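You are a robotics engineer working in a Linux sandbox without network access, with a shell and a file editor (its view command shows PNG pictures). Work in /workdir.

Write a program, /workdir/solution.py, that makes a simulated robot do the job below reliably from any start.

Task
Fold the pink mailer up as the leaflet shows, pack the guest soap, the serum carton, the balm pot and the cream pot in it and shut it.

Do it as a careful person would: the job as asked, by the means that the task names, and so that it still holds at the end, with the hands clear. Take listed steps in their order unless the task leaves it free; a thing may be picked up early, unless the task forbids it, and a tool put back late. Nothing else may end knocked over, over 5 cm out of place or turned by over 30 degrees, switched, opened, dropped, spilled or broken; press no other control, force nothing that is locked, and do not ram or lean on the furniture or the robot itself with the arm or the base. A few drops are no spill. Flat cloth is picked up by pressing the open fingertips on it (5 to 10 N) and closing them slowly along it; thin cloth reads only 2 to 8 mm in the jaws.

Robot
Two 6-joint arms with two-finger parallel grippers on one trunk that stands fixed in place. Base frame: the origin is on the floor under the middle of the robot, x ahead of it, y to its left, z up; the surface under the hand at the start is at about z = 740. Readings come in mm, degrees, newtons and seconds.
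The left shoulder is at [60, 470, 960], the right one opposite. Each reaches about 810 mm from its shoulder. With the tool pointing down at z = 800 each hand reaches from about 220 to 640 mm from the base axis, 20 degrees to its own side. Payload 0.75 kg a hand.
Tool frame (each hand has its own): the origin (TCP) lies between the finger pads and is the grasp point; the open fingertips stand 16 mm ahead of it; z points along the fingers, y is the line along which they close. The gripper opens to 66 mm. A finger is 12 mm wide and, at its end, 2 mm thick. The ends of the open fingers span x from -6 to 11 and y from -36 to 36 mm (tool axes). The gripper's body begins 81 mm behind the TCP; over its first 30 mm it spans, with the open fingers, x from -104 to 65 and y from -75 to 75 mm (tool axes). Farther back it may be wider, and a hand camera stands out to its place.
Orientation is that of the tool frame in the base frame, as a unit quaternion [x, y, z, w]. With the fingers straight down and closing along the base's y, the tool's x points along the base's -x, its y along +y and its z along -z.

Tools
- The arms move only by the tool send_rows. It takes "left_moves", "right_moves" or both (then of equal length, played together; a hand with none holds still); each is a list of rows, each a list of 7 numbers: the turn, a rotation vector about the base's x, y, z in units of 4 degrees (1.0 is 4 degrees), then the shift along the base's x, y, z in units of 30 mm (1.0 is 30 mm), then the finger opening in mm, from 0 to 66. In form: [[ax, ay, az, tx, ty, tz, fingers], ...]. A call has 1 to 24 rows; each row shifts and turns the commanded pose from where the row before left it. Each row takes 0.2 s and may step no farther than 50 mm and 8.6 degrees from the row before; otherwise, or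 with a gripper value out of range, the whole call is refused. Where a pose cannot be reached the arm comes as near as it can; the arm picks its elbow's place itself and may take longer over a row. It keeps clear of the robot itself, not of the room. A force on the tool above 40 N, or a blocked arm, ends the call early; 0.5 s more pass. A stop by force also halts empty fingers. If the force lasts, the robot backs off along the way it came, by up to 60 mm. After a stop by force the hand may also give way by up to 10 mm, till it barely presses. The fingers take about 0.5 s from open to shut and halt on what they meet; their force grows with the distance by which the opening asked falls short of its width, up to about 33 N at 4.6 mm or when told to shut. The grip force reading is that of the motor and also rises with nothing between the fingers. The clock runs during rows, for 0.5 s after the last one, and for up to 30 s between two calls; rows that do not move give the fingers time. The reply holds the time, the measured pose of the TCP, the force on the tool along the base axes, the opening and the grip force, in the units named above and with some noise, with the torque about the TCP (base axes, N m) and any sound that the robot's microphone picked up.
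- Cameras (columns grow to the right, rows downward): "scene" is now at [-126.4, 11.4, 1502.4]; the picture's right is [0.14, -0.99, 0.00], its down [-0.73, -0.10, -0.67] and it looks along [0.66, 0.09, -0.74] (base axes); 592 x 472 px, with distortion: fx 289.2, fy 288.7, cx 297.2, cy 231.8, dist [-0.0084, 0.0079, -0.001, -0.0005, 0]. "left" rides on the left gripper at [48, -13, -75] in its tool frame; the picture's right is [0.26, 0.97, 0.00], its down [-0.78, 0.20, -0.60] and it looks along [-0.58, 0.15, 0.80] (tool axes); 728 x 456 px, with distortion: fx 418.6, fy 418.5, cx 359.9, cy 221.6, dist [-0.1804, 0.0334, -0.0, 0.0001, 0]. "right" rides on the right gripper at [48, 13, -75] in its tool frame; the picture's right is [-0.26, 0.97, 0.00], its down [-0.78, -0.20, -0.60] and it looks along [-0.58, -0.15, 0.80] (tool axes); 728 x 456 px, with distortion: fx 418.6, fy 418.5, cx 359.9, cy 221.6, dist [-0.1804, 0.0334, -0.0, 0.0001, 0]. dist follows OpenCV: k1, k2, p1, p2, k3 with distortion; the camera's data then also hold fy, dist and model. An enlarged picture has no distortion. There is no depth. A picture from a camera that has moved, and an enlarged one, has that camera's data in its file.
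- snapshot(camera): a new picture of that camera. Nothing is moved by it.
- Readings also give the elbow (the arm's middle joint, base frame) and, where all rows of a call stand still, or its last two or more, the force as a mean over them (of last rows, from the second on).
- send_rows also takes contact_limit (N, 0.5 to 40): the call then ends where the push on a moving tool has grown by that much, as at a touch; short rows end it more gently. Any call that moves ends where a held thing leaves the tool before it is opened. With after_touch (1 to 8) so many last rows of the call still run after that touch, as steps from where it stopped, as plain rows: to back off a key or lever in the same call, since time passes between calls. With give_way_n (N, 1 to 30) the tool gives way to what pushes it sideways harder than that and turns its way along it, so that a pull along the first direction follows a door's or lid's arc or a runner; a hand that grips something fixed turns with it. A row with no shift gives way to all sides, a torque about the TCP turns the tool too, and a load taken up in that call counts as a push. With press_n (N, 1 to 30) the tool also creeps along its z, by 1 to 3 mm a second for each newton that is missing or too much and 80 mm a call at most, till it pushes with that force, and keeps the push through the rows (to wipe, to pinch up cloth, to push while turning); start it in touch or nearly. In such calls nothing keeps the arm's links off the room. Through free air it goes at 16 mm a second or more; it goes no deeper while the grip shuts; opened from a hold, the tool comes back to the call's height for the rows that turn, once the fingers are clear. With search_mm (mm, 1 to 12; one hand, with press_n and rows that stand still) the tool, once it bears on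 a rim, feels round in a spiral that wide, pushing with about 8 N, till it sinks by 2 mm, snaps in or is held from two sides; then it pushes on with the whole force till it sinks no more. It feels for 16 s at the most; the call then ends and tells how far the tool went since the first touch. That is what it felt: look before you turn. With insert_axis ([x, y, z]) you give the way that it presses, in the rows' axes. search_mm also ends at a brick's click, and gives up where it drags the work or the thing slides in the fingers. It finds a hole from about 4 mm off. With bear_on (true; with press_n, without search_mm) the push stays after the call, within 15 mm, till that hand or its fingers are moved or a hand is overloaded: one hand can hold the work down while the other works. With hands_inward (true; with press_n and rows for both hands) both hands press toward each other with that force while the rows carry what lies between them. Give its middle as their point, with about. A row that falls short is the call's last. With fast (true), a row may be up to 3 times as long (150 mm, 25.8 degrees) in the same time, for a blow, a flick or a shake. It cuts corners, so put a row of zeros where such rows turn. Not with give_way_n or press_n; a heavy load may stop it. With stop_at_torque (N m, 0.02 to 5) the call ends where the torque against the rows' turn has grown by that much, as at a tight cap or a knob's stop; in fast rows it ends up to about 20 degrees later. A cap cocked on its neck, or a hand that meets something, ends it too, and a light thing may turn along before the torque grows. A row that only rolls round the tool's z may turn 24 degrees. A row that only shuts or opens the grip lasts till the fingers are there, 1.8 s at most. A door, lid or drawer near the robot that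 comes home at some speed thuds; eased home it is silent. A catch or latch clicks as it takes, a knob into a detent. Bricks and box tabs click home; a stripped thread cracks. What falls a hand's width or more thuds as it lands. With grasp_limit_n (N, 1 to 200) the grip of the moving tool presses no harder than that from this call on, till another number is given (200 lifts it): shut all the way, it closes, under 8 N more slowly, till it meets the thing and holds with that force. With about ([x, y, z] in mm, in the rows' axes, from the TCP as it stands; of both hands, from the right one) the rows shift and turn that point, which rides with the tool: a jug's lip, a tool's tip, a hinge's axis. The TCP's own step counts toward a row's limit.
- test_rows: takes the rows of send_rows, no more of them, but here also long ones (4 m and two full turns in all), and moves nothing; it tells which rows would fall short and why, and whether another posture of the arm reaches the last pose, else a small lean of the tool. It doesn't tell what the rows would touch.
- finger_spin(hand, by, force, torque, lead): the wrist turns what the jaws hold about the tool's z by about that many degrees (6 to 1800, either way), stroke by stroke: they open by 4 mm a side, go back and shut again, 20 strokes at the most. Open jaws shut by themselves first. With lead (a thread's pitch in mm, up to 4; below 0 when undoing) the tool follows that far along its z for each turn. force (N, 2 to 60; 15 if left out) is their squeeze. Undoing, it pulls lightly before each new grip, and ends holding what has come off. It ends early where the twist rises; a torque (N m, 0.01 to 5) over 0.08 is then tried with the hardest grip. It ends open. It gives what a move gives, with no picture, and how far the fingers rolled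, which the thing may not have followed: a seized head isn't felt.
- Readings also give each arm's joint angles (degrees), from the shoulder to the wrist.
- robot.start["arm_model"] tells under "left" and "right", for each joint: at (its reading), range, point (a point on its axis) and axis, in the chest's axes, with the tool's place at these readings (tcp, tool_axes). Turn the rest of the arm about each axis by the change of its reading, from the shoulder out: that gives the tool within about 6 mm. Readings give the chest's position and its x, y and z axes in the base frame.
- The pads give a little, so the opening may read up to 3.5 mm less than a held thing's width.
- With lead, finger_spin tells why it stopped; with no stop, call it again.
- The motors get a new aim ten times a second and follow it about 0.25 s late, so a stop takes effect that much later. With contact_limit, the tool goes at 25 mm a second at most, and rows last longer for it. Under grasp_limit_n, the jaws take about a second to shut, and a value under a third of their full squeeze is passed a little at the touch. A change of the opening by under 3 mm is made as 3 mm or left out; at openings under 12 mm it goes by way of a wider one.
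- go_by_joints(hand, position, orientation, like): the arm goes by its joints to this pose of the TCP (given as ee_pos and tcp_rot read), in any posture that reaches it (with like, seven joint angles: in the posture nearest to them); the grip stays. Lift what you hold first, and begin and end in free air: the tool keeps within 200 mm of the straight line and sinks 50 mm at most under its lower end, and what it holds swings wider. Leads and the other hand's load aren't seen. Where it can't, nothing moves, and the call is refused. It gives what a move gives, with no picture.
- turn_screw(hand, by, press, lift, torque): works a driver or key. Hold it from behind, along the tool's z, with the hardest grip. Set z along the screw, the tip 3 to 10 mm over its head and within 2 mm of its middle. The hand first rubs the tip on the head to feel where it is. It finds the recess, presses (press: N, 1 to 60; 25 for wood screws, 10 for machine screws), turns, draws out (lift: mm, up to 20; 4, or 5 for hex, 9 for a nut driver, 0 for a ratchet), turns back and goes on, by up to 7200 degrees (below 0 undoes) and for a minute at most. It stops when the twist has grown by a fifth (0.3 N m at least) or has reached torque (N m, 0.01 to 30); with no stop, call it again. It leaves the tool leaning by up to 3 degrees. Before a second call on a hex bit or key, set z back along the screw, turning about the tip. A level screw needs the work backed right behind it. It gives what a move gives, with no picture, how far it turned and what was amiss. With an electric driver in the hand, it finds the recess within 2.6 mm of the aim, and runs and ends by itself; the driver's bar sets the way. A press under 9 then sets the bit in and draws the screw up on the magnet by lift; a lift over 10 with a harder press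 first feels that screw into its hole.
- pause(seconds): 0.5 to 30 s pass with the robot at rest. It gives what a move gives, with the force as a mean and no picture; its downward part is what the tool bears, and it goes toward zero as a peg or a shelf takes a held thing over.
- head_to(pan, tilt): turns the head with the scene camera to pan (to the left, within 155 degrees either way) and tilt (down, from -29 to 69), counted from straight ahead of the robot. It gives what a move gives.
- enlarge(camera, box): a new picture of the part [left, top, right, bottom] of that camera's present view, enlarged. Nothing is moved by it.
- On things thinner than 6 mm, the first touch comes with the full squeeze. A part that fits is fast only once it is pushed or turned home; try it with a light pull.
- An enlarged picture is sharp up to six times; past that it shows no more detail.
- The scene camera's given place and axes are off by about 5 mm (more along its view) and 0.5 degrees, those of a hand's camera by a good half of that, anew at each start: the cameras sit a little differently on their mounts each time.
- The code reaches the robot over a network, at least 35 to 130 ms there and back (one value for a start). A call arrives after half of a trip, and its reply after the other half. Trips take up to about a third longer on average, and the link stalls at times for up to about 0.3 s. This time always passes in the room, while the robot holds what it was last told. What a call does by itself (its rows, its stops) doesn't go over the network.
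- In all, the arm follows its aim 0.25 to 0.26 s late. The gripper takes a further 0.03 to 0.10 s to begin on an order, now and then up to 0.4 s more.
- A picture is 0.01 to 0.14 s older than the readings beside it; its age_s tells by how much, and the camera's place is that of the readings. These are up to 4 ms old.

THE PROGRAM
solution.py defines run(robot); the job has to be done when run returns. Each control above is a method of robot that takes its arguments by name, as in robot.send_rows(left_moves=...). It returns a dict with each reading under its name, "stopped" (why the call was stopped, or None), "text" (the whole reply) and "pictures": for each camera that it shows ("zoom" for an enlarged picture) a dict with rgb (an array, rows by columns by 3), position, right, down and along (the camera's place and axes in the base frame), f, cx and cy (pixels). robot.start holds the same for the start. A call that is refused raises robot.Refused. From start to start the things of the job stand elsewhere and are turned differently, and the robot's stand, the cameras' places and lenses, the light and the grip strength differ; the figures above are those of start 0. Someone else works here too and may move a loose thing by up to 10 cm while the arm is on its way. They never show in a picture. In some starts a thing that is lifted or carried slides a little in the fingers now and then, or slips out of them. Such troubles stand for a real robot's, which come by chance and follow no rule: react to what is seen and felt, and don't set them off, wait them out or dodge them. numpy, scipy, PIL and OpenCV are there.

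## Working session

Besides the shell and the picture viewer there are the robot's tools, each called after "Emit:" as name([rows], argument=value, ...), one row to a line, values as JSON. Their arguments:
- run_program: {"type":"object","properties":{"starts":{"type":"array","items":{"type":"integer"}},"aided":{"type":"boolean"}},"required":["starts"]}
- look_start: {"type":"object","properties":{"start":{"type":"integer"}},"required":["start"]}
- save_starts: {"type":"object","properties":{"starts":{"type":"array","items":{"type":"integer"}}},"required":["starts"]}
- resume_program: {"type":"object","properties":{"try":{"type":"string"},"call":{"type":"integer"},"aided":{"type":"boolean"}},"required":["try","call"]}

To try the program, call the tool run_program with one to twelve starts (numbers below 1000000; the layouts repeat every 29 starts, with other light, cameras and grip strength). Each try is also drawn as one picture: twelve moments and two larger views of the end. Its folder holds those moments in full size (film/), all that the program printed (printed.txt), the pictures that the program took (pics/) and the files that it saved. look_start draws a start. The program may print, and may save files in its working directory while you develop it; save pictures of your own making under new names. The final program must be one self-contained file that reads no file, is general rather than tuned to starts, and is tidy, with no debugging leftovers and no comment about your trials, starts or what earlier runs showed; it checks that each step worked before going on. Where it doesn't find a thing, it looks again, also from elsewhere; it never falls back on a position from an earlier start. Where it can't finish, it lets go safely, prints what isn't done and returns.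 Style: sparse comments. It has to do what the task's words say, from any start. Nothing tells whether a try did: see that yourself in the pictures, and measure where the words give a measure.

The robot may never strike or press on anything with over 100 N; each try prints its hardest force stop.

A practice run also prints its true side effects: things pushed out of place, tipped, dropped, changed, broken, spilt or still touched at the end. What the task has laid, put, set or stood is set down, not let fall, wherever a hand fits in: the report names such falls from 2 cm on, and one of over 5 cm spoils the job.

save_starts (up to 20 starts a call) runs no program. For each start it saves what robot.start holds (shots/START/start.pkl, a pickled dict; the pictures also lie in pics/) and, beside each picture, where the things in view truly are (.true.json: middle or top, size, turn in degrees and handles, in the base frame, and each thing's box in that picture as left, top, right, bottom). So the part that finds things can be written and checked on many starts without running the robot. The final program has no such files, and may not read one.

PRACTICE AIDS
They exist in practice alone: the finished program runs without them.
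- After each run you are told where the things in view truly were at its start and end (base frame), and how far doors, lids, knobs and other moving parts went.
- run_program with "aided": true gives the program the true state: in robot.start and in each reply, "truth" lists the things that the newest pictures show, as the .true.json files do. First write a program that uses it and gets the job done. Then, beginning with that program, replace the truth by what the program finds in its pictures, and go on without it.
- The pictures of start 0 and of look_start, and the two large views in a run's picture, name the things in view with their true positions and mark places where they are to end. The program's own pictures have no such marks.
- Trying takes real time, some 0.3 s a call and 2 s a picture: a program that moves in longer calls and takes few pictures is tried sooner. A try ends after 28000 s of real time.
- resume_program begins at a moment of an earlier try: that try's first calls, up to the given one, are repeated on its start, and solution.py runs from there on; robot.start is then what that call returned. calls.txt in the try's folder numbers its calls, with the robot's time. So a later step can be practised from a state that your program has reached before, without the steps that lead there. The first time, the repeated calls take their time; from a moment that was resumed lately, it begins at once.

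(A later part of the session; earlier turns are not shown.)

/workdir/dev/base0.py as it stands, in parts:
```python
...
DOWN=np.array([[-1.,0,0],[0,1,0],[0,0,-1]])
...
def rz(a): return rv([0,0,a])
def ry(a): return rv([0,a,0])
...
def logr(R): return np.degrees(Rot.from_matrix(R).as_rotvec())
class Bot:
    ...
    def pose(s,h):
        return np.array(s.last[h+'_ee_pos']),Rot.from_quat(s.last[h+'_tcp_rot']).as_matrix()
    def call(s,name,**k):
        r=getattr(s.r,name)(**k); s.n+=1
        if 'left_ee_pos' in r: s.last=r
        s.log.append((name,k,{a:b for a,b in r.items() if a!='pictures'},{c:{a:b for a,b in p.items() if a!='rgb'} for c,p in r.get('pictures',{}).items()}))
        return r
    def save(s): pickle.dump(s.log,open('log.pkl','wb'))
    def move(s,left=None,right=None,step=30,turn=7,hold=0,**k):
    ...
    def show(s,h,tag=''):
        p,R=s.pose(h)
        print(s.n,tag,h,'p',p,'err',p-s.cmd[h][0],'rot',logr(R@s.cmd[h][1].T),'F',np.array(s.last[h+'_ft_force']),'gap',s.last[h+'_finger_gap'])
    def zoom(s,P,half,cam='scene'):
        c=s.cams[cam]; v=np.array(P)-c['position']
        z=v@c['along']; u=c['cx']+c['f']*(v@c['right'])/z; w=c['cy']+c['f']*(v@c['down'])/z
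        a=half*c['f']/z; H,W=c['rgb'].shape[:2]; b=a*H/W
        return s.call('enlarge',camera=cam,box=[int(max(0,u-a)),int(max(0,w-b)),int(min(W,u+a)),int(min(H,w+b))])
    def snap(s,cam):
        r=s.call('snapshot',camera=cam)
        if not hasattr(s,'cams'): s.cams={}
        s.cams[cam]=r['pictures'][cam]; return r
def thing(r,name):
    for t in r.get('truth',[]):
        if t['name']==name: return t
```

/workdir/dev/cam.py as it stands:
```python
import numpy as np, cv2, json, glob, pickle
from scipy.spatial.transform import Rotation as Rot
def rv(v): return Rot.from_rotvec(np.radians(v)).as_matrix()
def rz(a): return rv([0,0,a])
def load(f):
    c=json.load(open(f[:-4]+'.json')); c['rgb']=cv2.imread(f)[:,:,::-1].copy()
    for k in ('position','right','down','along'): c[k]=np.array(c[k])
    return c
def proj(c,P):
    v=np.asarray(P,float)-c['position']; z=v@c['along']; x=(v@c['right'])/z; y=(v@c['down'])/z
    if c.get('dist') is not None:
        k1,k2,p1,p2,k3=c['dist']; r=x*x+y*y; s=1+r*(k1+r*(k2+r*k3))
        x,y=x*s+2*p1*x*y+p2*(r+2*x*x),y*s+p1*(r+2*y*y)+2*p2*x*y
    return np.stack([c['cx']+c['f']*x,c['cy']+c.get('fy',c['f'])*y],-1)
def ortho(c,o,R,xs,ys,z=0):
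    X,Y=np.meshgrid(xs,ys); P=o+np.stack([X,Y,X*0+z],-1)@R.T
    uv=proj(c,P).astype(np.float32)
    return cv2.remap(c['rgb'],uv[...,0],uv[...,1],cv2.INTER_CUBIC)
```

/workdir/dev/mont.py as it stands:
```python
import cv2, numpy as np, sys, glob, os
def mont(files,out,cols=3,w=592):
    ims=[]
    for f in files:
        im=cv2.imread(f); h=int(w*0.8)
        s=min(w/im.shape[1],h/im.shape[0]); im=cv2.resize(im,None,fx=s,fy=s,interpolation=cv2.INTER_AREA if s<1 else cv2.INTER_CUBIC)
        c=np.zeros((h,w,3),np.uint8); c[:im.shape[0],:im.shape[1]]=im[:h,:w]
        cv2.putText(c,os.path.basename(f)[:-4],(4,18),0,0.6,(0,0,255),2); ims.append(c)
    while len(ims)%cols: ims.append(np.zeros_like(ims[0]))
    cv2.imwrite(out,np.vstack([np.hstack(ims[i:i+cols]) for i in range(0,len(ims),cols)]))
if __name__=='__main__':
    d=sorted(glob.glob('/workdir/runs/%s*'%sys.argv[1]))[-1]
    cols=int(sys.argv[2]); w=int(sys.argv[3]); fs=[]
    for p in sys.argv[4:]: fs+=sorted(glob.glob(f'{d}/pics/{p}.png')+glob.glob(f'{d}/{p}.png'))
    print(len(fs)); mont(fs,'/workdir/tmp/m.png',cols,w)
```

```bash
cd /workdir/dev; cat > kin.py <<'E'
JOINTS=[0,1,3,4,5,6]
def hat(w): return np.array([[0,-w[2],w[1]],[w[2],0,-w[0]],[-w[1],w[0],0]])
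def turn(a,deg):
    K=hat(a); t=np.radians(deg); return np.eye(3)+np.sin(t)*K+(1-np.cos(t))*K@K
class Kin:
    def __init__(s,start,h):
        m=start['arm_model'][h]; o=np.array(start['chest position']); A=np.array(start['chest axes']).T
        s.q0=np.array(m['at'])[JOINTS]; s.lim=np.array(m['range'])[JOINTS]
        s.pt=np.array(m['point'])[JOINTS]@A.T+o; s.ax=np.array(m['axis'])[JOINTS]@A.T; s.ax/=np.linalg.norm(s.ax,axis=1)[:,None]
        s.p0=A@m['tcp']+o; s.R0=Rot.from_matrix(A@np.array(m['tool_axes']).T).as_matrix()
    def fk(s,q):
        R=np.eye(3); t=np.zeros(3); P=[];A=[]
        for a,p,d in zip(s.ax,s.pt,q-s.q0):
            P.append(R@p+t); A.append(R@a); Q=turn(a,d); t=t+R@(p-Q@p); R=R@Q
        return R@s.p0+t,R@s.R0,np.array(P),np.array(A)
    def ik(s,p,R,q):
        q=np.array(q,float)
        for i in range(40):
            p1,R1,P,A=s.fk(q); e=np.r_[p-p1,200*np.radians(logr(R@R1.T))]
            if np.linalg.norm(e)<0.02: break
            J=np.vstack([np.cross(A,p1-P).T,200*A.T])
            d=np.degrees(J.T@np.linalg.solve(J@J.T+25*np.eye(6),e)); q+=d*min(1,20/np.abs(d).max())
        return q,np.linalg.norm(e)
E
python3 - <<'E'
exec(open('base0.py').read()); exec(open('kin.py').read())
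st=pickle.load(open('../shots/10/start.pkl','rb'))
K=Kin(st,'right')
for f in ('004','005'):
  L=pickle.load(open(f'../runs/{f}_start10/log.pkl','rb'))
  for n,k,r,p in L[::3]:
    if 'right_ee_pos' in r:
        q=np.array(r['right_joint angles'])[JOINTS]; p,R,_,_=K.fk(q)
        print(q,p-r['right_ee_pos'],logr(R@Rot.from_quat(r['right_tcp_rot']).as_matrix().T))
p,R,P,A=K.fk(np.zeros(6)); print(p,R,P,A.round(3))
K=Kin(st,'left');p,R,P,A=K.fk(np.zeros(6)); print(p,R,P,A.round(3))
np.set_printoptions(precision=4)
for s in (0,1,2):
  st=pickle.load(open(f'../shots/{s}/start.pkl','rb'))
  for h in ('left','right'):
    c=st['pictures'][h]; p=np.array(st[h+'_ee_pos']);R=Rot.from_quat(st[h+'_tcp_rot']).as_matrix()
    print(h,(c['position']-p)@R,c['right']@R,c['along']@R,{k:v for k,v in c.items() if k in('f','cx','cy','dist')})
E
```

```text
[-10.7 -15.5 108.2   0.8  87.7 -10.6] [-0.3 -0.3 -0.1] [ 0.1 -0.   0. ]
[32.6 11.2 96.7  0.2 72.3 32.4] [-0.5 -0.1 -0. ] [ 0.1 -0.  -0. ]
[32.5 11.1 96.7  0.2 72.3 32.5] [-0.4 -0.4 -0.2] [-0.  0. -0.]
[32.9 11.  96.6  0.1 72.5 32.8] [-0.1 -0.4 -0.3] [-0.1 -0.   0. ]
[  50.2   13.7   83.3   -0.8   85.3 -175. ] [-0.6 -0.3  0. ] [-0.1  0.1  0. ]
[  50.4   13.7   83.3   -1.    85.1 -175.1] [-0.3 -0.6 -0.2] [-0.1  0.  -0.1]
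[  50.9   13.7   83.7   -1.7   84.1 -175.2] [ 0.3 -0.6  0.2] [ 0.1 -0.1 -0.1]
[ 77.9  16.2 123.5 -98.1  83.3 -87. ] [ 0.  -0.4 -0.4] [-0.1  0.1  0.1]
[38.8 -1.4 93.7  0.  87.8 38.5] [ 0.  -0.7 -0.4] [-0.1  0.  -0.1]
[ 52.   18.1  61.4   1.2 101.3 -37.6] [ 0.1 -0.4  0.1] [ 0.1 -0.1 -0.1]
[ 119.3 -470.1 1759.7] [[ 1. -0. -0.]
 [ 0.  1.  0.]
 [ 0. -0.  1.]] [[  59.8 -470.1  911.8]
 [  59.8 -470.1  959.9]
 [ 119.4 -470.1 1259.9]
 [ 119.4 -470.1 1459.9]
 [ 119.4 -470.2 1559.9]
 [ 119.5 -470.2 1664.7]] [[ 0.  0.  1.]
 [ 0.  1.  0.]
 [ 0.  1. -0.]
 [ 0.  0.  1.]
 [ 0.  1. -0.]
 [ 0.  0.  1.]]
[ 119.6  469.9 1759.7] [[ 1.  0. -0.]
 [-0.  1.  0.]
 [ 0. -0.  1.]] [[  60.2  469.9  911.9]
 [  60.2  469.9  959.9]
 [ 119.7  469.8 1259.9]
 [ 119.7  469.9 1459.9]
 [ 119.7  469.8 1559.9]
 [ 119.7  469.9 1664.6]] [[ 0.  0. -1.]
 [ 0.  1.  0.]
 [ 0.  1.  0.]
 [ 0. -0. -1.]
 [ 0.  1. -0.]
 [ 0. -0. -1.]]
left [ 49.224  -12.897  -74.6311] [ 0.255   0.967  -0.0011] [-0.5774  0.1532  0.802 ] {'f': 418.6, 'cx': 359.9, 'cy': 221.6, 'dist': array([-0.1804,  0.0334, -0.    ,  0.0001,  0.    ])}
right [ 49.3492  12.7804 -75.4766] [-0.2565  0.9665  0.001 ] [-0.5759 -0.1537  0.8031] {'f': 418.6, 'cx': 359.9, 'cy': 221.6, 'dist': array([-0.1804,  0.0334, -0.    ,  0.0001,  0.    ])}
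left [ 49.0991 -12.5937 -74.6303] [ 0.2563  0.9665 -0.0006] [-0.5764  0.1532  0.8026] {'f': 418.6, 'cx': 359.9, 'cy': 221.6, 'dist': array([-0.1804,  0.0334, -0.    ,  0.0001,  0.    ])}
right [ 49.8705  13.0841 -75.378 ] [-0.2554  0.9668  0.0014] [-0.5764 -0.1534  0.8026] {'f': 418.6, 'cx': 359.9, 'cy': 221.6, 'dist': array([-0.1804,  0.0334, -0.    ,  0.0001,  0.    ])}
left [ 48.8092 -12.8878 -75.0487] [0.2569 0.9665 0.0014] [-0.5764  0.1519  0.803 ] {'f': 418.6, 'cx': 359.9, 'cy': 221.6, 'dist': array([-0.1804,  0.0334, -0.    ,  0.0001,  0.    ])}
right [ 50.1261  12.7362 -75.3986] [-0.2545  0.9671 -0.0013] [-0.5774 -0.1509  0.8024] {'f': 418.6, 'cx': 359.9, 'cy': 221.6, 'dist': array([-0.1804,  0.0334, -0.    ,  0.0001,  0.    ])}
```

```bash
cd /workdir/dev; cat > kin.py <<'E'
JOINTS=[0,1,3,4,5,6]
LIM=np.array([[-175,175],[-104,70],[2,178],[-175,175],[-105,126],[-175,175]],float)
SIDE={'left':1,'right':-1}
def shoulder(h): return np.array([60.,470*SIDE[h],960])
def joints(r,h):
    q=np.array(r[h+'_joint angles'])[JOINTS]
    return q*([-1,1,1,-1,1,-1] if h=='left' else 1)
def _z(a):
    c,s=np.cos(np.radians(a)),np.sin(np.radians(a)); return np.array([[c,-s,0],[s,c,0],[0,0,1]])
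def _y(a):
    c,s=np.cos(np.radians(a)),np.sin(np.radians(a)); return np.array([[c,0,s],[0,1,0],[-s,0,c]])
def chain(h,q):
    S=shoulder(h); R1=_z(q[0]); R2=R1@_y(q[1]); E=S+R2@[59.55,0,300]; R3=R2@_y(q[2]); W=E+300*R3[:,2]
    R4=R3@_z(q[3]); R5=R4@_y(q[4]); R=R5@_z(q[5])
    return W+199.7*R[:,2],R,np.array([S,S,E,W,W,W]),np.array([R1[:,2],R1[:,1],R1[:,1],R3[:,2],R4[:,1],R[:,2]])
def fk(h,q): return chain(h,q)[:2]
def ik_all(h,p,R):
    W=p-199.7*R[:,2]-shoulder(h); q1=np.degrees(np.arctan2(W[1],W[0])); d=np.linalg.norm(W); L1=305.85
    if not 60<d<L1+299: return []
    a=np.degrees(np.arctan2(np.hypot(W[0],W[1]),W[2])); b=np.degrees(np.arccos((L1**2+d*d-9e4)/(2*L1*d)))
    q2=a-b-11.227; q3=np.degrees(np.arccos((d*d-L1**2-9e4)/(600*L1)))+11.227
    M=(_z(q1)@_y(q2+q3)).T@R; out=[]
    for s in (1,-1):
        out.append(np.array([q1,q2,q3,np.degrees(np.arctan2(s*M[1,2],s*M[0,2])),s*np.degrees(np.arccos(np.clip(M[2,2],-1,1))),np.degrees(np.arctan2(s*M[2,1],-s*M[2,0]))]))
    return out
def margin(q): return np.minimum(q-LIM[:,0],LIM[:,1]-q).min()
def ik(h,p,R,like=None):
    c=[q for q in ik_all(h,np.asarray(p,float),R) if margin(q)>0]
    if not c: return None
    return min(c,key=lambda q:np.abs(q-like).sum()) if like is not None else min(c,key=lambda q:abs(q[3]))
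E
cat >> base0.py <<'E'
def jmove(b,h,q,g=None):
    q0=ik(h,*b.cmd[h],like=joints(b.last,h)); g=b.grip[h] if g is None else g
    n=2
    while True:
        T=[fk(h,q0+(q-q0)*t) for t in np.linspace(0,1,n+1)]; T[0]=tuple(b.cmd[h])
        rows=[[*(logr(B[1]@A[1].T)/4),*((B[0]-A[0])/30),g] for A,B in zip(T,T[1:])]
        a=np.array(rows)
        if np.linalg.norm(a[:,:3],axis=1).max()<2.1 and np.linalg.norm(a[:,3:6],axis=1).max()<1.5: break
        n+=1
    for i in range(0,n,24):
        r=b.call('send_rows',**{h+'_moves':a[i:i+24].tolist()})
        if r['stopped'] or 'out of reach' in r['text']:
            print('JSTOP',r['stopped'],[l for l in r['text'].split('\n') if 'reach' in l]); b.cmd[h]=list(b.pose(h)); return r
    b.cmd[h]=list(T[-1]); b.grip[h]=g; return r
E
cat > e4.py <<'E'
def run(robot):
    b=Bot(robot); rng=np.random.default_rng(1)
    m=thing(robot.start,'pink mailer'); c=np.array(m['centre']); Rm=rz(m['yaw'])
    park={'left':([330,480,1080],DOWN),'right':([330,-520,1080],DOWN)}
    b.move(**park); b.snap('scene'); b.zoom(c+Rm@[0,50,0],260)
    for h in ('right','left'):
        cam=np.array([49,-13*SIDE[h],-75.]); al=np.array([-.577,.153*SIDE[h],.802])
        Q=[]
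        while len(Q)<16:
            R=rz(rng.uniform(-180,180))@ry(rng.uniform(0,65))@rz(rng.uniform(-180,180))@DOWN
            a=R@(al+[0.15,0,0.1]); a/=np.linalg.norm(a)
            if a[2]>-0.6: continue
            p=c+Rm@[rng.uniform(-40,40),rng.uniform(0,70),0]-a*rng.uniform(260,380)-R@cam
            q=ik(h,p,R)
            if q is None or margin(q)<8 or abs(q[4])<20 or abs(q[3])>110 or q[4]<0: continue
            B=p+np.array([[0,0,16],[-110,0,-100],[65,0,-85],[0,75,-85],[0,-75,-85],[0,0,-200]])@R.T
            if B[:,2].min()<850 or (B[:,0].min()<230 and B[:,2].min()<900) or np.any((B[:,0]>440)&(B[:,1]>30)&(B[:,2]<1040)): continue
            Q.append(q)
        q=joints(b.last,h)
        while Q:
            q=Q.pop(int(np.argmin([np.abs(x-q).max() for x in Q])))
            jmove(b,h,q); b.call('pause',seconds=0.5); b.show(h); b.snap(h)
        b.move(**{h:(b.cmd[h][0]+[0,0,60],None)})
        jmove(b,h,ik(h,*park[h]))
    b.save()
E
cat base0.py kin.py e4.py > ../solution.py
```

```text
(no output)
```

Emit:
run_program(starts=[2,5,9], aided=true)

```text
start 2: the program ran to its end; ended at 124 s after 105 calls; force stops 0; side effects: none; picture: runs/006_start2/film.png
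truly, at the start (base frame, mm): pink mailer middle [330.0, -135.0, 741.0], turned -88.0 degrees; guest soap middle [408.0, 217.0, 758.0], turned 80.0 degrees; pink mailer inside top [334.0, -135.0, 743.0], turned -88.0 degrees; serum carton middle [334.0, 325.0, 759.0], turned 71.0 degrees; balm pot middle [429.0, 307.0, 757.0], turned 86.0 degrees; cream pot middle [314.0, 237.0, 759.0], turned 64.0 degrees; pink mailer left front ear middle [242.0, -23.0, 741.0], turned to -0.0 degrees (shut 90.0, open 0.0); pink mailer left outer wall middle [326.0, -13.0, 741.0], turned to -0.0 degrees (shut 90.0, open 0.0); pink mailer left wall top middle [325.0, 20.0, 741.0], turned to 0.0 degrees (shut 90.0, open 0.0); pink mailer left inner wall middle [324.0, 51.0, 741.0], turned to 0.0 degrees (shut 90.0, open 0.0); pink mailer front wall middle [244.0, -138.0, 741.0], turned to 0.0 degrees (shut 90.0, open 0.0); pink mailer left back ear middle [410.0, -18.0, 741.0], turned to 0.0 degrees (shut 90.0, open 0.0); pink mailer back wall middle [415.0, -132.0, 741.0], turned to -0.0 degrees (shut 90.0, open 0.0); pink mailer left lid wing middle [497.0, -26.0, 741.0], turned to 0.0 degrees (shut 90.0, open 0.0); pink mailer right front ear middle [249.0, -253.0, 741.0], turned to -0.0 degrees (shut 90.0, open 0.0); pink mailer right outer wall middle [334.0, -258.0, 741.0], turned to -0.0 degrees (shut 90.0, open 0.0)
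truly, at the end (base frame, mm): pink mailer middle [330.0, -135.0, 741.0], turned -88.0 degrees; guest soap middle [408.0, 217.0, 758.0], turned 80.0 degrees; pink mailer inside top [334.0, -135.0, 743.0], turned -88.0 degrees; serum carton middle [334.0, 325.0, 759.0], turned 71.0 degrees; balm pot middle [429.0, 307.0, 757.0], turned 86.0 degrees; cream pot middle [314.0, 237.0, 759.0], turned 64.0 degrees; orange cloth middle [394.0, -574.0, 765.0], its own corners [[480.0, -548.0, 745.0], [462.0, -618.0, 745.0], [428.0, -615.0, 750.0], [333.0, -490.0, 745.0]], 26% lying open; cloth tray middle [410.0, -575.0, 752.0], turned -90.0 degrees; pink mailer right inner wall middle [336.0, -322.0, 741.0], turned to 0.0 degrees (shut 90.0, open 0.0); sample board middle [372.0, 272.0, 744.0], turned 76.0 degrees; pink mailer right wall top middle [335.0, -290.0, 741.0], turned to 0.0 degrees (shut 90.0, open 0.0); pink mailer right outer wall middle [334.0, -258.0, 741.0], turned to -0.0 degrees (shut 90.0, open 0.0); pink mailer right front ear middle [249.0, -253.0, 741.0], turned to -0.0 degrees (shut 90.0, open 0.0); pink mailer right back ear middle [418.0, -247.0, 741.0], turned to 0.0 degrees (shut 90.0, open 0.0)
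truly, parts that move: pink mailer left front ear turns from 90 (shut) to 0 (open) degrees: -0 at the start, -0 to -0 on the way, -0 at the end; pink mailer left outer wall turns from 90 (shut) to 0 (open) degrees: -0 at the start, -0 to -0 on the way, -0 at the end; pink mailer left wall top turns from 90 (shut) to 0 (open) degrees: 0 at the start, 0 to 0 on the way, 0 at the end; pink mailer left inner wall turns from 90 (shut) to 0 (open) degrees: 0 at the start, 0 to 0 on the way, 0 at the end; pink mailer front wall turns from 90 (shut) to 0 (open) degrees: 0 at the start, 0 to 0 on the way, 0 at the end; pink mailer left back ear turns from 90 (shut) to 0 (open) degrees: 0 at the start, 0 to 0 on the way, 0 at the end; pink mailer back wall turns from 90 (shut) to 0 (open) degrees: -0 at the start, -0 to -0 on the way, -0 at the end; pink mailer left lid wing turns from 90 (shut) to 0 (open) degrees: 0 at the start, 0 to 0 on the way, 0 at the end
 2.2] rot [-1.6 -0.3  0.1] F [-0.8 -0.7  0.2] gap 66.0
29  right p [352.2 -17.8 984.5] err [-0.4  0.9 -0.3] rot [-0.9 -0.7 -0.2] F [-3.2 -2.9 -1.7] gap 66.0
33  right p [ 321.1 -223.4  968.1] err [0.8 1.1 2.8] rot [-1.3  2.4 -0.8] F [0.9 2.5 0.3] gap 66.0
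36  right p [ 230.3 -106.3 1008.7] err [ 1.2 -2.1  3.6] rot [-1.8  0.8 -1.5] F [-0.8 -2.1 -0.7] gap 66.0
39  right p [ 325.7 -176.3 1000.2] err [-0.6  3.2  3. ] rot [-2.3  1.6 -0.7] F [1.1 2.7 0. ] gap 66.0
42  right p [ 357.2 -235.3  953.6] err [-3.8  0.5  3.2] rot [-1.6  2.3  0.5] F [-1.8 -2.  -1.4] gap 66.0
45  right p [ 392.4 -348.9  956. ] err [-0.4  3.6  3. ] rot [-1.3  2.4  0.6] F [ 2.3  0.2 -0.2] gap 66.0
48  right p [ 372.8  -65.8 1021.1] err [-2.5  2.7  0.5] rot [-2.2  1.7 -0.1] F [-2.6 -4.4 -1.6] gap 66.0
51  right p [ 300.4 -146.7  928.1] err [1.7 0.9 0.9] rot [-2.6  0.7 -1.7] F [ 0.   2.5 -0.8] gap 66.0
57  left p [283.5  -0.7 898.2] err [-2.3  6.1 -4.4] rot [0.4 0.3 0. ] F [-1.   2.6  0.2] gap 66.0
60  left p [309.7 -18.5 915.1] err [ 1.2  4.5 -4.8] rot [0.5 1.4 0.3] F [-1.9  3.9 -0.5] gap 66.0
63  left p [311.4  -6.9 954.3] err [ -0.4   2.7 -18.1] rot [ 1.8  2.  -0. ] F [ 0.7 -1.  -1.4] gap 66.0
66  left p [312.7 -23.1 961.1] err [ 0.1  2.4 -2.9] rot [ 0.5  1.8 -0. ] F [-1.5  4.6 -1. ] gap 66.0
69  left p [298.4 -71.8 986.9] err [ 1.4  0.9 -9.5] rot [1.6 2.1 0.5] F [-0.8  0.3 -1.1] gap 66.0
72  left p [400.9 -14.1 902.4] err [  1.2   3.5 -16.4] rot [1.5 2.4 0.1] F [ 2.8 -3.6  0.1] gap 66.0
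75  left p [398.2  -6.  909.6] err [ -1.5   0.2 -15.2] rot [ 2.3  2.7 -0.1] F [ 2.4 -3.4 -0.3] gap 66.0
78  left p [266.6 -78.5 978.6] err [  2.1  -0.6 -13.4] rot [3.  0.8 1.1] F [ 0.8 -3.7  0.3] gap 66.0
81  left p [ 246.5 -126.3  913.2] err [ 0.1  3.4 -6.8] rot [2.2 1.1 1.2] F [-0.6  5.   0.2] gap 66.0
84  left p [266.4  15.  918.1] err [-1.3  0.1 -8.9] rot [ 1.2  1.5 -0.9] F [ 1.  -3.2 -1.3] gap 66.0
87  left p [216.4 -40.1 935.1] err [ -1.2  -0.  -10.2] rot [ 1.6 -0.6 -0.2] F [ 1.7 -2.5  0.3] gap 66.0
90  left p [267.3 -79.7 989.7] err [-2.9  2.  -6. ] rot [ 1.5 -0.6  0.2] F [-1.3  3.5 -1.4] gap 66.0
93  left p [ 317.3 -105.6  912.9] err [-1.9  3.6 -7.3] rot [ 2.4 -0.8 -0.1] F [-1.7  4.9 -0.9] gap 66.0
96  left p [ 276.9 -130.2  931.7] err [-0.6  1.  -6.1] rot [ 2.4 -0.3  0.4] F [-0.5  1.7 -0.8] gap 66.0
99  left p [307.1 -14.8 974.7] err [  0.7  -0.4 -11.1] rot [3.1 0.7 0.8] F [ 0.6 -2.7  0.5] gap 66.0
102  left p [189.7 -64.4 927.6] err [1.7 1.3 2.6] rot [ 0.3 -0.7  1. ] F [-0.7 -0.8  0.9] gap 66.0

start 5: the program ran to its end; ended at 119 s after 105 calls; force stops 0; side effects: none; picture: runs/006_start5/film.png
truly, at the start (base frame, mm): pink mailer middle [420.0, -138.0, 741.0], turned -128.0 degrees; guest soap middle [429.0, 227.0, 758.0], turned 4.0 degrees; pink mailer inside top [423.0, -140.0, 743.0], turned -128.0 degrees; serum carton middle [516.0, 325.0, 759.0], turned -5.0 degrees; balm pot middle [522.0, 229.0, 757.0], turned 10.0 degrees; cream pot middle [426.0, 323.0, 759.0], turned -12.0 degrees; pink mailer front wall middle [353.0, -86.0, 741.0], turned to 0.0 degrees (shut 90.0, open 0.0); pink mailer back wall middle [488.0, -190.0, 741.0], turned to -0.0 degrees (shut 90.0, open 0.0); pink mailer left front ear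 middle [424.0, 4.0, 741.0], turned to -0.0 degrees (shut 90.0, open 0.0); pink mailer left outer wall middle [495.0, -41.0, 741.0], turned to -0.0 degrees (shut 90.0, open 0.0); pink mailer right front ear middle [283.0, -178.0, 741.0], turned to -0.0 degrees (shut 90.0, open 0.0); pink mailer right outer wall middle [345.0, -235.0, 741.0], turned to -0.0 degrees (shut 90.0, open 0.0); pink mailer left wall top middle [515.0, -15.0, 741.0], turned to 0.0 degrees (shut 90.0, open 0.0); pink mailer left back ear middle [557.0, -98.0, 741.0], turned to 0.0 degrees (shut 90.0, open 0.0); pink mailer right wall top middle [326.0, -261.0, 741.0], turned to 0.0 degrees (shut 90.0, open 0.0); pink mailer right back ear middle [417.0, -280.0, 741.0], turned to 0.0 degrees (shut 90.0, open 0.0)
truly, at the end (base frame, mm): pink mailer middle [420.0, -138.0, 741.0], turned -128.0 degrees; guest soap middle [429.0, 227.0, 758.0], turned 4.0 degrees; pink mailer inside top [423.0, -140.0, 743.0], turned -128.0 degrees; serum carton middle [516.0, 325.0, 759.0], turned -5.0 degrees; balm pot middle [522.0, 229.0, 757.0], turned 10.0 degrees; cream pot middle [426.0, 323.0, 759.0], turned -12.0 degrees; orange cloth middle [444.0, -574.0, 765.0], its own corners [[530.0, -548.0, 745.0], [512.0, -618.0, 745.0], [478.0, -615.0, 750.0], [383.0, -490.0, 745.0]], 26% lying open; cloth tray middle [460.0, -575.0, 752.0], turned -90.0 degrees; pink mailer right inner wall middle [306.0, -286.0, 741.0], turned to 0.0 degrees (shut 90.0, open 0.0); sample board middle [474.0, 275.0, 744.0], turned 0.0 degrees; pink mailer right lid wing middle [492.0, -324.0, 741.0], turned to 0.0 degrees (shut 90.0, open 0.0); pink mailer right back ear middle [417.0, -280.0, 741.0], turned to 0.0 degrees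 (shut 90.0, open 0.0); pink mailer right wall top middle [326.0, -261.0, 741.0], turned to 0.0 degrees (shut 90.0, open 0.0); pink mailer right outer wall middle [345.0, -235.0, 741.0], turned to -0.0 degrees (shut 90.0, open 0.0)
truly, parts that move: pink mailer front wall turns from 90 (shut) to 0 (open) degrees: 0 at the start, 0 to 0 on the way, 0 at the end; pink mailer back wall turns from 90 (shut) to 0 (open) degrees: -0 at the start, -0 to -0 on the way, -0 at the end; pink mailer left front ear turns from 90 (shut) to 0 (open) degrees: -0 at the start, -0 to -0 on the way, -0 at the end; pink mailer left outer wall turns from 90 (shut) to 0 (open) degrees: -0 at the start, -0 to -0 on the way, -0 at the end; pink mailer right front ear turns from 90 (shut) to 0 (open) degrees: -0 at the start, -0 to -0 on the way, -0 at the end; pink mailer right outer wall turns from 90 (shut) to 0 (open) degrees: -0 at the start, -0 to -0 on the way, -0 at the end; pink mailer left wall top turns from 90 (shut) to 0 (open) degrees: 0 at the start, 0 to 0 on the way, 0 at the end; pink mailer left back ear turns from 90 (shut) to 0 (open) degrees: 0 at the start, 0 to 0 on the way, 0 at the end
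-5.8] rot [-2.  -0.2  0.5] F [2.5 2.1 0.3] gap 66.0
29  right p [ 439.   -65.7 1011.7] err [-1.4  1.2 -1.5] rot [-2.6 -0.   0.3] F [-2.4 -3.3 -0.3] gap 66.0
33  right p [ 387.5 -238.6  965.1] err [ 0.3  2.  -0.2] rot [-0.8  2.7 -0.5] F [1.4 1.7 0.5] gap 66.0
36  right p [ 328.4 -120.6 1006.9] err [ 0.  -2.4  1.8] rot [-1.4  1.6 -1.4] F [-0.9 -2.8 -0.6] gap 66.0
39  right p [ 429.8 -213.8  996.4] err [ 0.2  5.3 -0.8] rot [-2.   2.3 -0.5] F [ 1.9  2.3 -0.3] gap 66.0
42  right p [ 452.6 -256.5  951.3] err [-3.4 -0.3  0.9] rot [-1.2  2.5  1. ] F [-2.3 -1.6 -0.5] gap 66.0
45  right p [ 460.4 -365.8  952.8] err [ 1.2  1.7 -0.2] rot [-1.1  2.8  0.4] F [ 2.6  0.7 -0.1] gap 66.0
48  right p [ 481.9 -106.3 1021.4] err [1.8 3.9 0.8] rot [-1.7  2.  -0. ] F [2.7 2.2 1.6] gap 66.0
51  right p [ 389.8 -190.8  928.5] err [ 3.9 -1.4  1.3] rot [-2.1  1.2 -1.6] F [ 1.6  1.  -0.7] gap 66.0
57  left p [361.1  34.2 882.8] err [-4.1  3.7 -6.7] rot [ 0.8  2.  -0.1] F [-2.1  3.   0.8] gap 66.0
60  left p [355.2   2.  921.7] err [-2.   4.  -5.3] rot [0.4 2.1 0.2] F [-1.4  2.7  0. ] gap 66.0
63  left p [382.4 -18.9 899.3] err [-0.6  6.6 -6.2] rot [1.8 2.1 1.1] F [-2.   2.9  0.4] gap 66.0
66  left p [397.6 -69.4 909.1] err [-5.   2.5 -7.5] rot [2.2 1.8 0.2] F [-1.9  1.7  0.7] gap 66.0
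69  left p [398.3 -75.1 922.6] err [-0.5  5.7 -8.4] rot [2.4 1.6 0.8] F [-1.   4.3  0.4] gap 66.0
72  left p [ 348.  -100.5  965.5] err [ -0.3   2.1 -26.5] rot [3.6 1.3 1.3] F [-0.3  0.  -2. ] gap 66.0
75  left p [407.3 -33.5 940.8] err [-3.9  1.2 -6.5] rot [ 1.   1.9 -0.6] F [-2.1  2.7 -0.8] gap 66.0
78  left p [388.6 -12.8 967.1] err [-3.2 -0.3 -5.3] rot [ 0.7  1.5 -0.6] F [-2.8  3.5 -0.8] gap 66.0
81  left p [396.9 -37.3 913.2] err [-1.1  2.3 -6.7] rot [ 0.7  2.  -0.4] F [-2.8  4.9 -0.2] gap 66.0
84  left p [337.7 -56.4 886.8] err [ -2.2   2.9 -19.8] rot [ 1.   1.5 -0.4] F [ 2.2 -6.2 -0.2] gap 66.0
87  left p [336.1 -87.7 881.8] err [-4.2  2.4 -7. ] rot [ 0.7  0.5 -0.5] F [-2.6  4.9  0.4] gap 66.0
90  left p [341.7 -92.4 866. ] err [  0.1   3.6 -21.3] rot [1.4 1.1 0.1] F [ 1.6 -3.6 -1.3] gap 66.0
93  left p [ 352.8 -108.1  874.6] err [ -4.7   1.6 -21. ] rot [ 1.8  0.3 -0.2] F [ 1.  -2.8  0. ] gap 66.0
96  left p [417.  -33.3 968.6] err [ -1.6  -0.2 -17.2] rot [2.9 0.8 0.4] F [ 2.9 -3.2 -0.3] gap 66.0
99  left p [285.3 -59.5 931.5] err [ -0.2  -0.2 -13.8] rot [1.1 0.5 0.6] F [ 0.6 -3.4 -1.4] gap 66.0
102  left p [258.7 -99.2 919. ] err [-0.3  4.6 -6. ] rot [ 1.1 -0.3  0.8] F [-0.2  1.5  0. ] gap 66.0

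start 9: the program ran to its end; ended at 132 s after 106 calls; force stops 0; side effects: none; picture: runs/006_start9/film.png
truly, at the start (base frame, mm): pink mailer middle [356.0, -55.0, 741.0], turned -103.0 degrees; guest soap middle [429.0, 332.0, 758.0], turned 93.0 degrees; pink mailer inside top [360.0, -55.0, 743.0], turned -103.0 degrees; serum carton middle [332.0, 420.0, 759.0], turned 84.0 degrees; balm pot middle [428.0, 425.0, 757.0], turned 99.0 degrees; cream pot middle [333.0, 330.0, 759.0], turned 77.0 degrees; pink mailer front wall middle [273.0, -36.0, 741.0], turned to 0.0 degrees (shut 90.0, open 0.0); pink mailer left front ear middle [299.0, 76.0, 741.0], turned to -0.0 degrees (shut 90.0, open 0.0); pink mailer left outer wall middle [383.0, 65.0, 741.0], turned to -0.0 degrees (shut 90.0, open 0.0); pink mailer left wall top middle [390.0, 97.0, 741.0], turned to 0.0 degrees (shut 90.0, open 0.0); pink mailer left inner wall middle [397.0, 128.0, 741.0], turned to 0.0 degrees (shut 90.0, open 0.0); pink mailer right front ear middle [249.0, -148.0, 741.0], turned to -0.0 degrees (shut 90.0, open 0.0); pink mailer back wall middle [440.0, -73.0, 741.0], turned to -0.0 degrees (shut 90.0, open 0.0); pink mailer left back ear middle [463.0, 39.0, 741.0], turned to 0.0 degrees (shut 90.0, open 0.0); pink mailer right outer wall middle [329.0, -174.0, 741.0], turned to -0.0 degrees (shut 90.0, open 0.0); pink mailer right wall top middle [322.0, -206.0, 741.0], turned to 0.0 degrees (shut 90.0, open 0.0)
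truly, at the end (base frame, mm): pink mailer middle [356.0, -55.0, 741.0], turned -103.0 degrees; guest soap middle [429.0, 332.0, 758.0], turned 93.0 degrees; pink mailer inside top [360.0, -55.0, 743.0], turned -103.0 degrees; serum carton middle [332.0, 420.0, 759.0], turned 84.0 degrees; balm pot middle [428.0, 425.0, 757.0], turned 99.0 degrees; cream pot middle [333.0, 330.0, 759.0], turned 77.0 degrees; orange cloth middle [394.0, -523.0, 765.0], its own corners [[480.0, -498.0, 745.0], [462.0, -568.0, 745.0], [428.0, -565.0, 750.0], [333.0, -440.0, 745.0]], 26% lying open; cloth tray middle [410.0, -525.0, 752.0], turned -90.0 degrees; sample board middle [381.0, 377.0, 744.0], turned 89.0 degrees; pink mailer right inner wall middle [315.0, -237.0, 741.0], turned to 0.0 degrees (shut 90.0, open 0.0)
truly, parts that move: pink mailer front wall turns from 90 (shut) to 0 (open) degrees: 0 at the start, 0 to 0 on the way, 0 at the end; pink mailer left front ear turns from 90 (shut) to 0 (open) degrees: -0 at the start, -0 to -0 on the way, -0 at the end; pink mailer left outer wall turns from 90 (shut) to 0 (open) degrees: -0 at the start, -0 to -0 on the way, -0 at the end; pink mailer left wall top turns from 90 (shut) to 0 (open) degrees: 0 at the start, 0 to 0 on the way, 0 at the end; pink mailer left inner wall turns from 90 (shut) to 0 (open) degrees: 0 at the start, 0 to 0 on the way, 0 at the end; pink mailer right front ear turns from 90 (shut) to 0 (open) degrees: -0 at the start, -0 to -0 on the way, -0 at the end; pink mailer back wall turns from 90 (shut) to 0 (open) degrees: -0 at the start, -0 to -0 on the way, -0 at the end; pink mailer left back ear turns from 90 (shut) to 0 (open) degrees: 0 at the start, 0 to 0 on the way, 0 at the end
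2.9 -0.3 -8.1] rot [-0.6  1.6 -1.4] F [3.7 1.2 0. ] gap 66.0
29  right p [357.4 -24.5 917.6] err [ -1.2  -1.7 -11.5] rot [-1.7  0.6  0.6] F [ 0.6  0.2 -0.7] gap 66.0
32  right p [320.8  21.2 936.2] err [ -0.6  -1.  -12.9] rot [-2.4  0.   0.3] F [-0.1  0.1 -1.1] gap 66.0
35  right p [ 338.1 -148.8  963.7] err [-0.6  2.5 -1.6] rot [-1.7  2.7 -0.6] F [ 0.8  1.7 -0.3] gap 66.0
38  right p [ 260.   -27.5 1007.4] err [0.5 0.  2.3] rot [-1.8  1.1 -1.4] F [-0.2 -1.9 -0.2] gap 66.0
41  right p [ 361.  -109.3  995.5] err [ 0.7  2.7 -1.7] rot [-2.4  1.6 -0.8] F [1.8 2.3 0. ] gap 66.0
44  right p [ 388.9 -163.2  953.9] err [-1.4 -1.3  3.5] rot [-1.6  2.2  0.5] F [-3.2 -1.4  0.5] gap 66.0
47  right p [ 411.5 -276.9  955.1] err [0.5 2.  2.1] rot [-1.4  2.8  0.3] F [1.9 0.6 0.7] gap 66.0
50  right p [327.2 -85.5 929. ] err [ 0.3 -3.2  1.8] rot [-2.4  0.9 -1.2] F [-0.4 -2.2  0.6] gap 66.0
56  left p [332.8  57.2 914.4] err [-2.6  5.3 -5.5] rot [0.4 1.2 0.1] F [-2.2  3.7  0.8] gap 66.0
59  left p [296.1  92.2 919.1] err [ 1.5  2.5 -7.9] rot [ 1.1  1.2 -0.5] F [ 1.9 -1.6 -0.8] gap 66.0
62  left p [325.7 -16.8 943.9] err [ 2.   3.4 -5. ] rot [0.8 1.3 0.4] F [-1.7  4.8 -0.2] gap 66.0
65  left p [382.9  -0.9 914.4] err [ 0.2  2.6 -5.3] rot [0.5 1.1 0.1] F [-4.4  4.2 -1.4] gap 66.0
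68  left p [424.9  20.2 959.6] err [ 0.3  2.  -4.9] rot [ 0.3  1.4 -0.5] F [-1.2  0.5  0.6] gap 66.0
71  left p [324.  -29.8 953.8] err [  2.1   1.1 -17. ] rot [ 1.2  0.7 -0.3] F [ 2.2 -6.1  1.4] gap 66.0
74  left p [265.3 -25.1 962.8] err [  3.    1.1 -15.2] rot [ 1.7 -0.  -0.5] F [ 2.7 -4.9  0.4] gap 66.0
77  left p [301.6 -18.2 941. ] err [  0.5   1.9 -15.5] rot [ 1.6 -0.1 -0.3] F [ 2.3 -3.3  0.3] gap 66.0
80  left p [300.7 -18.3 982.5] err [  1.7   1.  -13.2] rot [ 2.6  0.  -0. ] F [ 1.8 -2.4  0.1] gap 66.0
83  left p [340.1  60.8 976.9] err [-1.8 -0.8 -8.9] rot [ 2.7  0.5 -0.4] F [ 1.6 -2.  -0.6] gap 66.0
86  left p [309.1 -56.3 931.2] err [-0.3  4.3 -6.6] rot [2.5 0.4 0.2] F [-0.8  3.1 -0.7] gap 66.0
89  left p [211.7   3.2 917. ] err [ 1.9  3.6 -8. ] rot [ 1.8 -0.3  1.2] F [ 1.3 -2.9 -1.2] gap 66.0
92  left p [387.  -72.6 901. ] err [-1.5  3.7 -8.4] rot [ 2.1 -0.2  0.3] F [-3.   4.5 -0.2] gap 66.0
96  left p [281.4 -54.5 905.1] err [  2.    2.9 -14.9] rot [2.6 1.  1.2] F [-0.1 -3.5 -0.8] gap 66.0
99  left p [247.5 -75.1 916.2] err [  1.9   2.5 -14.3] rot [2.5 0.4 1.3] F [-0.5 -2.6 -0.7] gap 66.0
102  left p [287.9  -6.9 982.2] err [-2.  -0.4 -9.8] rot [2.6 0.8 0.2] F [ 0.1 -2.5 -0.5] gap 66.0
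```

```bash
cd /workdir
cd dev; cat > vis.py <<'E'
HALF=[(0,-103.3),(5.5,-104.8),(9.5,-108.8),(11,-114.3),(90,-114.3),(90.3,-112.2),(117.7,-110.5),(142.5,-96.6),(142.5,-63.8),(138.8,-60.1),None,
      (152.1,-57.8),(152.1,-53.9),(214.4,-50.6),(214.4,-41),(217.5,-38.5),(217.5,-21),(214.4,-18.5),(214.4,18.5),(217.5,21),(217.5,38.5),(214.4,41),(214.4,50.6),(152.1,53.9),(152.1,57.8),None,
      (138.8,60.1),(142.5,63.8),(142.5,96.6),(117.7,110.5),(90.3,112.2),None,(90.2,119),(98.5,122.9),(107,129.5),(115,138.4),(123,149.7),(131,163.5),(131,200.1),(82.7,217.2),(82.5,223.9),(77.4,224),(77.4,254),(75.7,262.3),(70.6,269.7),(64,274),(55.5,275.8),(0,275.8),None,
      (84.5,17.7),(84.5,41.7),(89.4,41.7),(89.4,17.7),(84.5,17.7),None,(84.5,-41.7),(84.5,-17.7),(89.4,-17.7),(89.4,-41.7),(84.5,-41.7)]
def outline(step=4):
    P=[];N=[]
    for a,b in zip(HALF,HALF[1:]):
        if a is None or b is None: continue
        a=np.array(a,float);b=np.array(b,float);L=np.linalg.norm(b-a)
        if L<6 or min(a[0],b[0])>215: continue
        n=int(max(1,(L-3)//step)); d=(b-a)/L
        for t in (np.arange(n)+.5)/n:
            p=a+d*(1.5+t*(L-3))
            for s in (1,-1): P.append([s*p[0],p[1],0]); N.append([s*d[1],-d[0],0])
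    return np.array(P),np.array(N)
def camR(c): return np.stack([c['right'],c['down'],c['along']],1)
def project(c,V):
    z=np.maximum(V[...,2],5); x=V[...,0]/z; y=V[...,1]/z
    if c.get('dist') is not None:
        k1,k2,p1,p2,k3=c['dist']; r=np.minimum(x*x+y*y,2.5); s=1+r*(k1+r*(k2+r*k3))
        x,y=x*s+2*p1*x*y+p2*(r+2*x*x),y*s+p1*(r+2*y*y)+2*p2*x*y
    return np.stack([c['cx']+c['f']*x,c['cy']+c.get('fy',c['f'])*y],-1)
def sample(im,uv):
    u=uv.reshape(len(uv),-1,2).astype(np.float32)
    return cv2.remap(im,u[...,0],u[...,1],cv2.INTER_LINEAR,borderMode=cv2.BORDER_REPLICATE).reshape(uv.shape[:-1]+im.shape[2:])
def classes(rgb):
    f=cv2.GaussianBlur(rgb.astype(np.float32),(0,0),0.8); r,g,b=f[...,0],f[...,1],f[...,2]
    pink=(r-g>0.045*r)&(b-g>0.015*r)&(r>0.82*b)&(r>90)&(g>0.55*r)
    blue=(b-r>0.17*b)&(g>r)&(b>g)&(b>80)
    return pink,blue
def fit_flat(c,Rc,tc,coarse=True):
    """Rc,tc: camera pose in the blank's top-face frame"""
    P,N=outline(); pink,blue=classes(c['rgb']); H,W=pink.shape
    red=c['rgb'][...,0].astype(np.float32); cl=pink.astype(np.float32)-blue
    cl=cv2.GaussianBlur(cl,(0,0),1)
    def uvof(x,Q): return project(c,(Q-tc-x[3:])@(Rc@rv(x[:3])))
    x=np.zeros(6)
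    for rad in ((60,40,25,14,8,4,3,3) if coarse else (8,4,3,3)):
        uv=uvof(x,P); t=uvof(x,P+np.cross([0,0,1],N)*.5)-uv; n=np.stack([t[:,1],-t[:,0]],1); n/=np.linalg.norm(n,axis=1)[:,None]+1e-9
        n*=np.sign(((uvof(x,P+N*.5)-uv)*n).sum(1))[:,None]
        ok=(uv[:,0]>4)&(uv[:,0]<W-5)&(uv[:,1]>4)&(uv[:,1]<H-5)
        if rad>4:
            s=np.arange(-rad-4,rad+5.); v=sample(cl,uv[:,None]+s[:,None]*n[:,None])
            g=v[:,:-8]-v[:,8:]; g=(g>1.3)*(g-0.3*np.abs(s[4:-4])/rad); k=g.argmax(1); ok&=g.max(1)>0
            w=(g>0)&(np.abs(np.arange(g.shape[1])-k[:,None])<5); off=(w*s[4:-4]).sum(1)/np.maximum(w.sum(1),1)
            ok&=~((np.abs(P[:,0])<90)&(np.abs(P[:,1])<45))
        else:
            s=np.arange(-rad,rad+.01,.25); v=sample(red,uv[:,None]+s[:,None]*n[:,None])
            g=v[:,:-4]-v[:,4:]; k=g.argmax(1); w=np.maximum(g-0.6*g.max(1)[:,None],0)*(np.abs(np.arange(g.shape[1])-k[:,None])<7); off=(w*s[2:-2]).sum(1)/(w.sum(1)+1e-6)
            ok&=(g.max(1)>6)&(sample(cl,uv-3*n)>.5)&((sample(cl,uv+7*n)<-.3)|((np.abs(P[:,0])<90)&(np.abs(P[:,1])<45)&(sample(cl,uv+7*n)>-1)&(sample(red,uv+7*n)>70)))
        if ok.sum()<30: return None
        tg=(uv+off[:,None]*n)[ok]; n_=n[ok]; Q=P[ok]
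        pr=np.array([.1,.1,.1,.03,.03,.03])*(rad if rad>4 else .3)
        r=least_squares(lambda y:np.r_[((uvof(y,Q)-tg)*n_).sum(1),y*pr],x,loss='cauchy',f_scale=max(.4,rad/6),max_nfev=12); x=r.x
    e=r.fun[:-6]
    return dict(R=Rc@rv(x[:3]),t=tc+x[3:],rms=float(np.median(np.abs(e))*1.48),n=int((np.abs(e)<1).sum()),P=Q,uv=tg,nrm=n_,e=e,info=r.jac.T@r.jac)
E
cat > cal1.py <<'E'
from cam import *
from scipy.optimize import least_squares
exec(open('base0.py').read()); exec(open('kin.py').read()); exec(open('vis.py').read())
out={}
for s in (2,5,9):
    d=f'../runs/006_start{s}/'; L=pickle.load(open(d+'log.pkl','rb'))
    m=[t for t in json.load(open(f'../shots/{s}/pics/000_scene.true.json'))['things'] if t['name']=='pink mailer'][0]
    o=np.array(m['centre'][:2]+[742.8]); Rm=rz(m['yaw'])
    for h in ('right','left'):
        fs=sorted(glob.glob(d+f'pics/*_{h}.png'))[1:]
        ii=[i for i,l in enumerate(L) if l[0]=='snapshot' and l[1]['camera']==h]
        for f,i in zip(fs,ii):
            c=load(f); r=L[i-1][2]
            F=fit_flat(c,Rm.T@camR(c),(c['position']-o)@Rm)
            if F is None: print(s,h,f[-14:],'none'); continue
            Rt=Rm@F['R']; tt=o+Rm@F['t']; q=joints(r,h); p=np.array(r[h+'_ee_pos'])
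            dR=Rt@camR(c).T; tip=tt+dR@(p-c['position'])
            if s==2: print(s,h[0],q.round(0),'n',F['n'],'%.2f'%F['rms'],'drot',logr(dR),'dtcp',tip-p)
            out.setdefault((s,h),[]).append(dict(F=F,c={k:v for k,v in c.items() if k!='rgb'},r=r,o=o,Rm=Rm,f=f))
pickle.dump(out,open('../tmp/cal.pkl','wb'))
E
time python3 cal1.py
```

```text
2 r [44.  5. 93.  6. 88. -7.] n 174 0.16 drot [-0.4 -2.3 -2.4] dtcp [ 1.4  3.  -0.8]
2 r [ 63.  -6. 117. -14.  65. -22.] n 176 0.15 drot [ 1.5 -1.8 -1.5] dtcp [0.6 6.3 1.6]
2 r [ 75. -13. 129. -26.  66.  -8.] n 220 0.18 drot [ 2.3 -1.7 -0.9] dtcp [-0.2  7.3  2.2]
2 r [ 51.   4. 107.   3.  64.  32.] n 192 0.18 drot [ 0.2 -2.  -2. ] dtcp [1.3 3.1 0.6]
2 r [58. 22. 81. -1. 85. 32.] n 193 0.20 drot [ 0.2 -2.6 -2.2] dtcp [ 1.   4.3 -0.3]
2 r [62. 28. 71. -1. 92. 31.] n 198 0.18 drot [ 0.2 -2.9 -2.2] dtcp [ 0.5  5.1 -1. ]
2 r [54. 26. 79. -0. 75. 82.] n 172 0.13 drot [-0.  -2.3 -2.1] dtcp [-0.1  3.4  0. ]
2 r [ 24.  44.  65.  39.  85. 109.] n 128 0.38 drot [-2.7 -0.4 -1.7] dtcp [-3.   1.1 -3.4]
2 r [ 54.  44.  36.   7. 102. 108.] n 164 0.19 drot [-0.7 -2.1 -2.9] dtcp [-0.9  4.2 -1.5]
2 r [ 53.   0. 110. -20.  68. -73.] n 164 0.19 drot [ 1.2 -1.9 -1.4] dtcp [0.6 6.7 2.1]
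2 r [ 86.  12.  96. -45.  86. -86.] n 179 0.24 drot [ 2.8 -1.5 -0.3] dtcp [-3.5  8.6  1.6]
2 r [  60.   -5.  114.  -30.   53. -106.] n 152 0.18 drot [ 1.8 -1.1 -1. ] dtcp [-3.4  7.2  2.6]
2 r [  38.    1.  111.    1.   58. -104.] n 141 0.16 drot [ 0.3 -1.2 -1.8] dtcp [0.7 4.  1. ]
2 r [   8.   -4.  118.   25.   57. -155.] n 174 0.21 drot [-0.7 -0.  -2. ] dtcp [-0.7  0.  -0.5]
2 r [  62.   38.   45.  -27.  104. -118.] n 148 0.16 drot [ 1.1 -2.6 -1.9] dtcp [-2.4  7.1  0.9]
2 r [ 73.   6. 124. -64.  50. -86.] n 155 0.27 drot [ 2.5 -0.2  0.2] dtcp [-6.8  8.7  0.9]
2 l [-60.  28.  83. -14.  57.  -0.] n 180 0.16 drot [-1.  -1.1 -2.3] dtcp [-4.5 -1.   3.1]
2 l [-63.  36.  64.   2.  71.  35.] n 184 0.17 drot [-0.4 -0.6 -2.5] dtcp [-2.7  0.1  2.8]
2 l [-61.  36.  56.  -3.  83.  41.] n 185 0.17 drot [-0.6 -0.6 -2.4] dtcp [-2.1  0.9  2.4]
2 l [-71.  44.  44.  23.  93.  49.] n 224 0.25 drot [ 0.4  0.1 -2.3] dtcp [-3.  -0.4  4.2]
2 l [-78.  44.  44.  36.  83.  78.] n 156 0.31 drot [ 1.2 -0.5 -1.9] dtcp [-2.1 -1.3  5.8]
2 l [-54.  44.  53.  -4.  70.  83.] n 138 0.20 drot [ 0.1 -1.1 -2.3] dtcp [0.1 1.4 2.8]
2 l [-53.  37.  65.  -6.  60. 125.] n 116 0.26 drot [ 0.2 -1.7 -2.1] dtcp [ 2.  -0.   3.7]
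2 l [-78.  26.  81.  42.  44. 152.] n 196 0.23 drot [ 0.5 -1.8 -1.9] dtcp [-3.7 -5.9  7.6]
2 l [-86.  53.  46.  48.  73. 154.] n 166 0.25 drot [ 0.9 -1.  -2. ] dtcp [-3.9 -7.2  6.6]
2 l [-74.  21.  93.  27.  51.  34.] n 182 0.21 drot [ 0.5 -0.5 -2.5] dtcp [-3.4 -0.9  3.8]
2 l [-72.  17. 100.  -4.  25. -68.] n 234 0.16 drot [-0.9 -1.9 -2.2] dtcp [-6.5 -4.2  5.7]
2 l [ -70.   28.   69.    3.   54. -103.] n 187 0.16 drot [-0.8 -1.8 -2.2] dtcp [-4.7 -5.6  6. ]
2 l [ -66.   48.   45.   -1.   67. -116.] n 141 0.21 drot [-0.9 -1.9 -2.2] dtcp [-3.7 -6.3  5.2]
2 l [ -78.   48.   44.   26.   67. -161.] n 151 0.18 drot [ 0.  -1.5 -2.2] dtcp [-3.8 -6.9  6.4]
2 l [ -60.   15.   96.  -19.   30. -124.] n 141 0.24 drot [-0.4 -2.8 -1.5] dtcp [-1.9 -4.4  6.7]
2 l [ -84.   21.  100.   54.   28. -145.] n 190 0.14 drot [-0.1 -1.6 -2.5] dtcp [-10.   -6.2   4.6]
real	0m5.581s
user	0m5.299s
sys	0m0.320s
```

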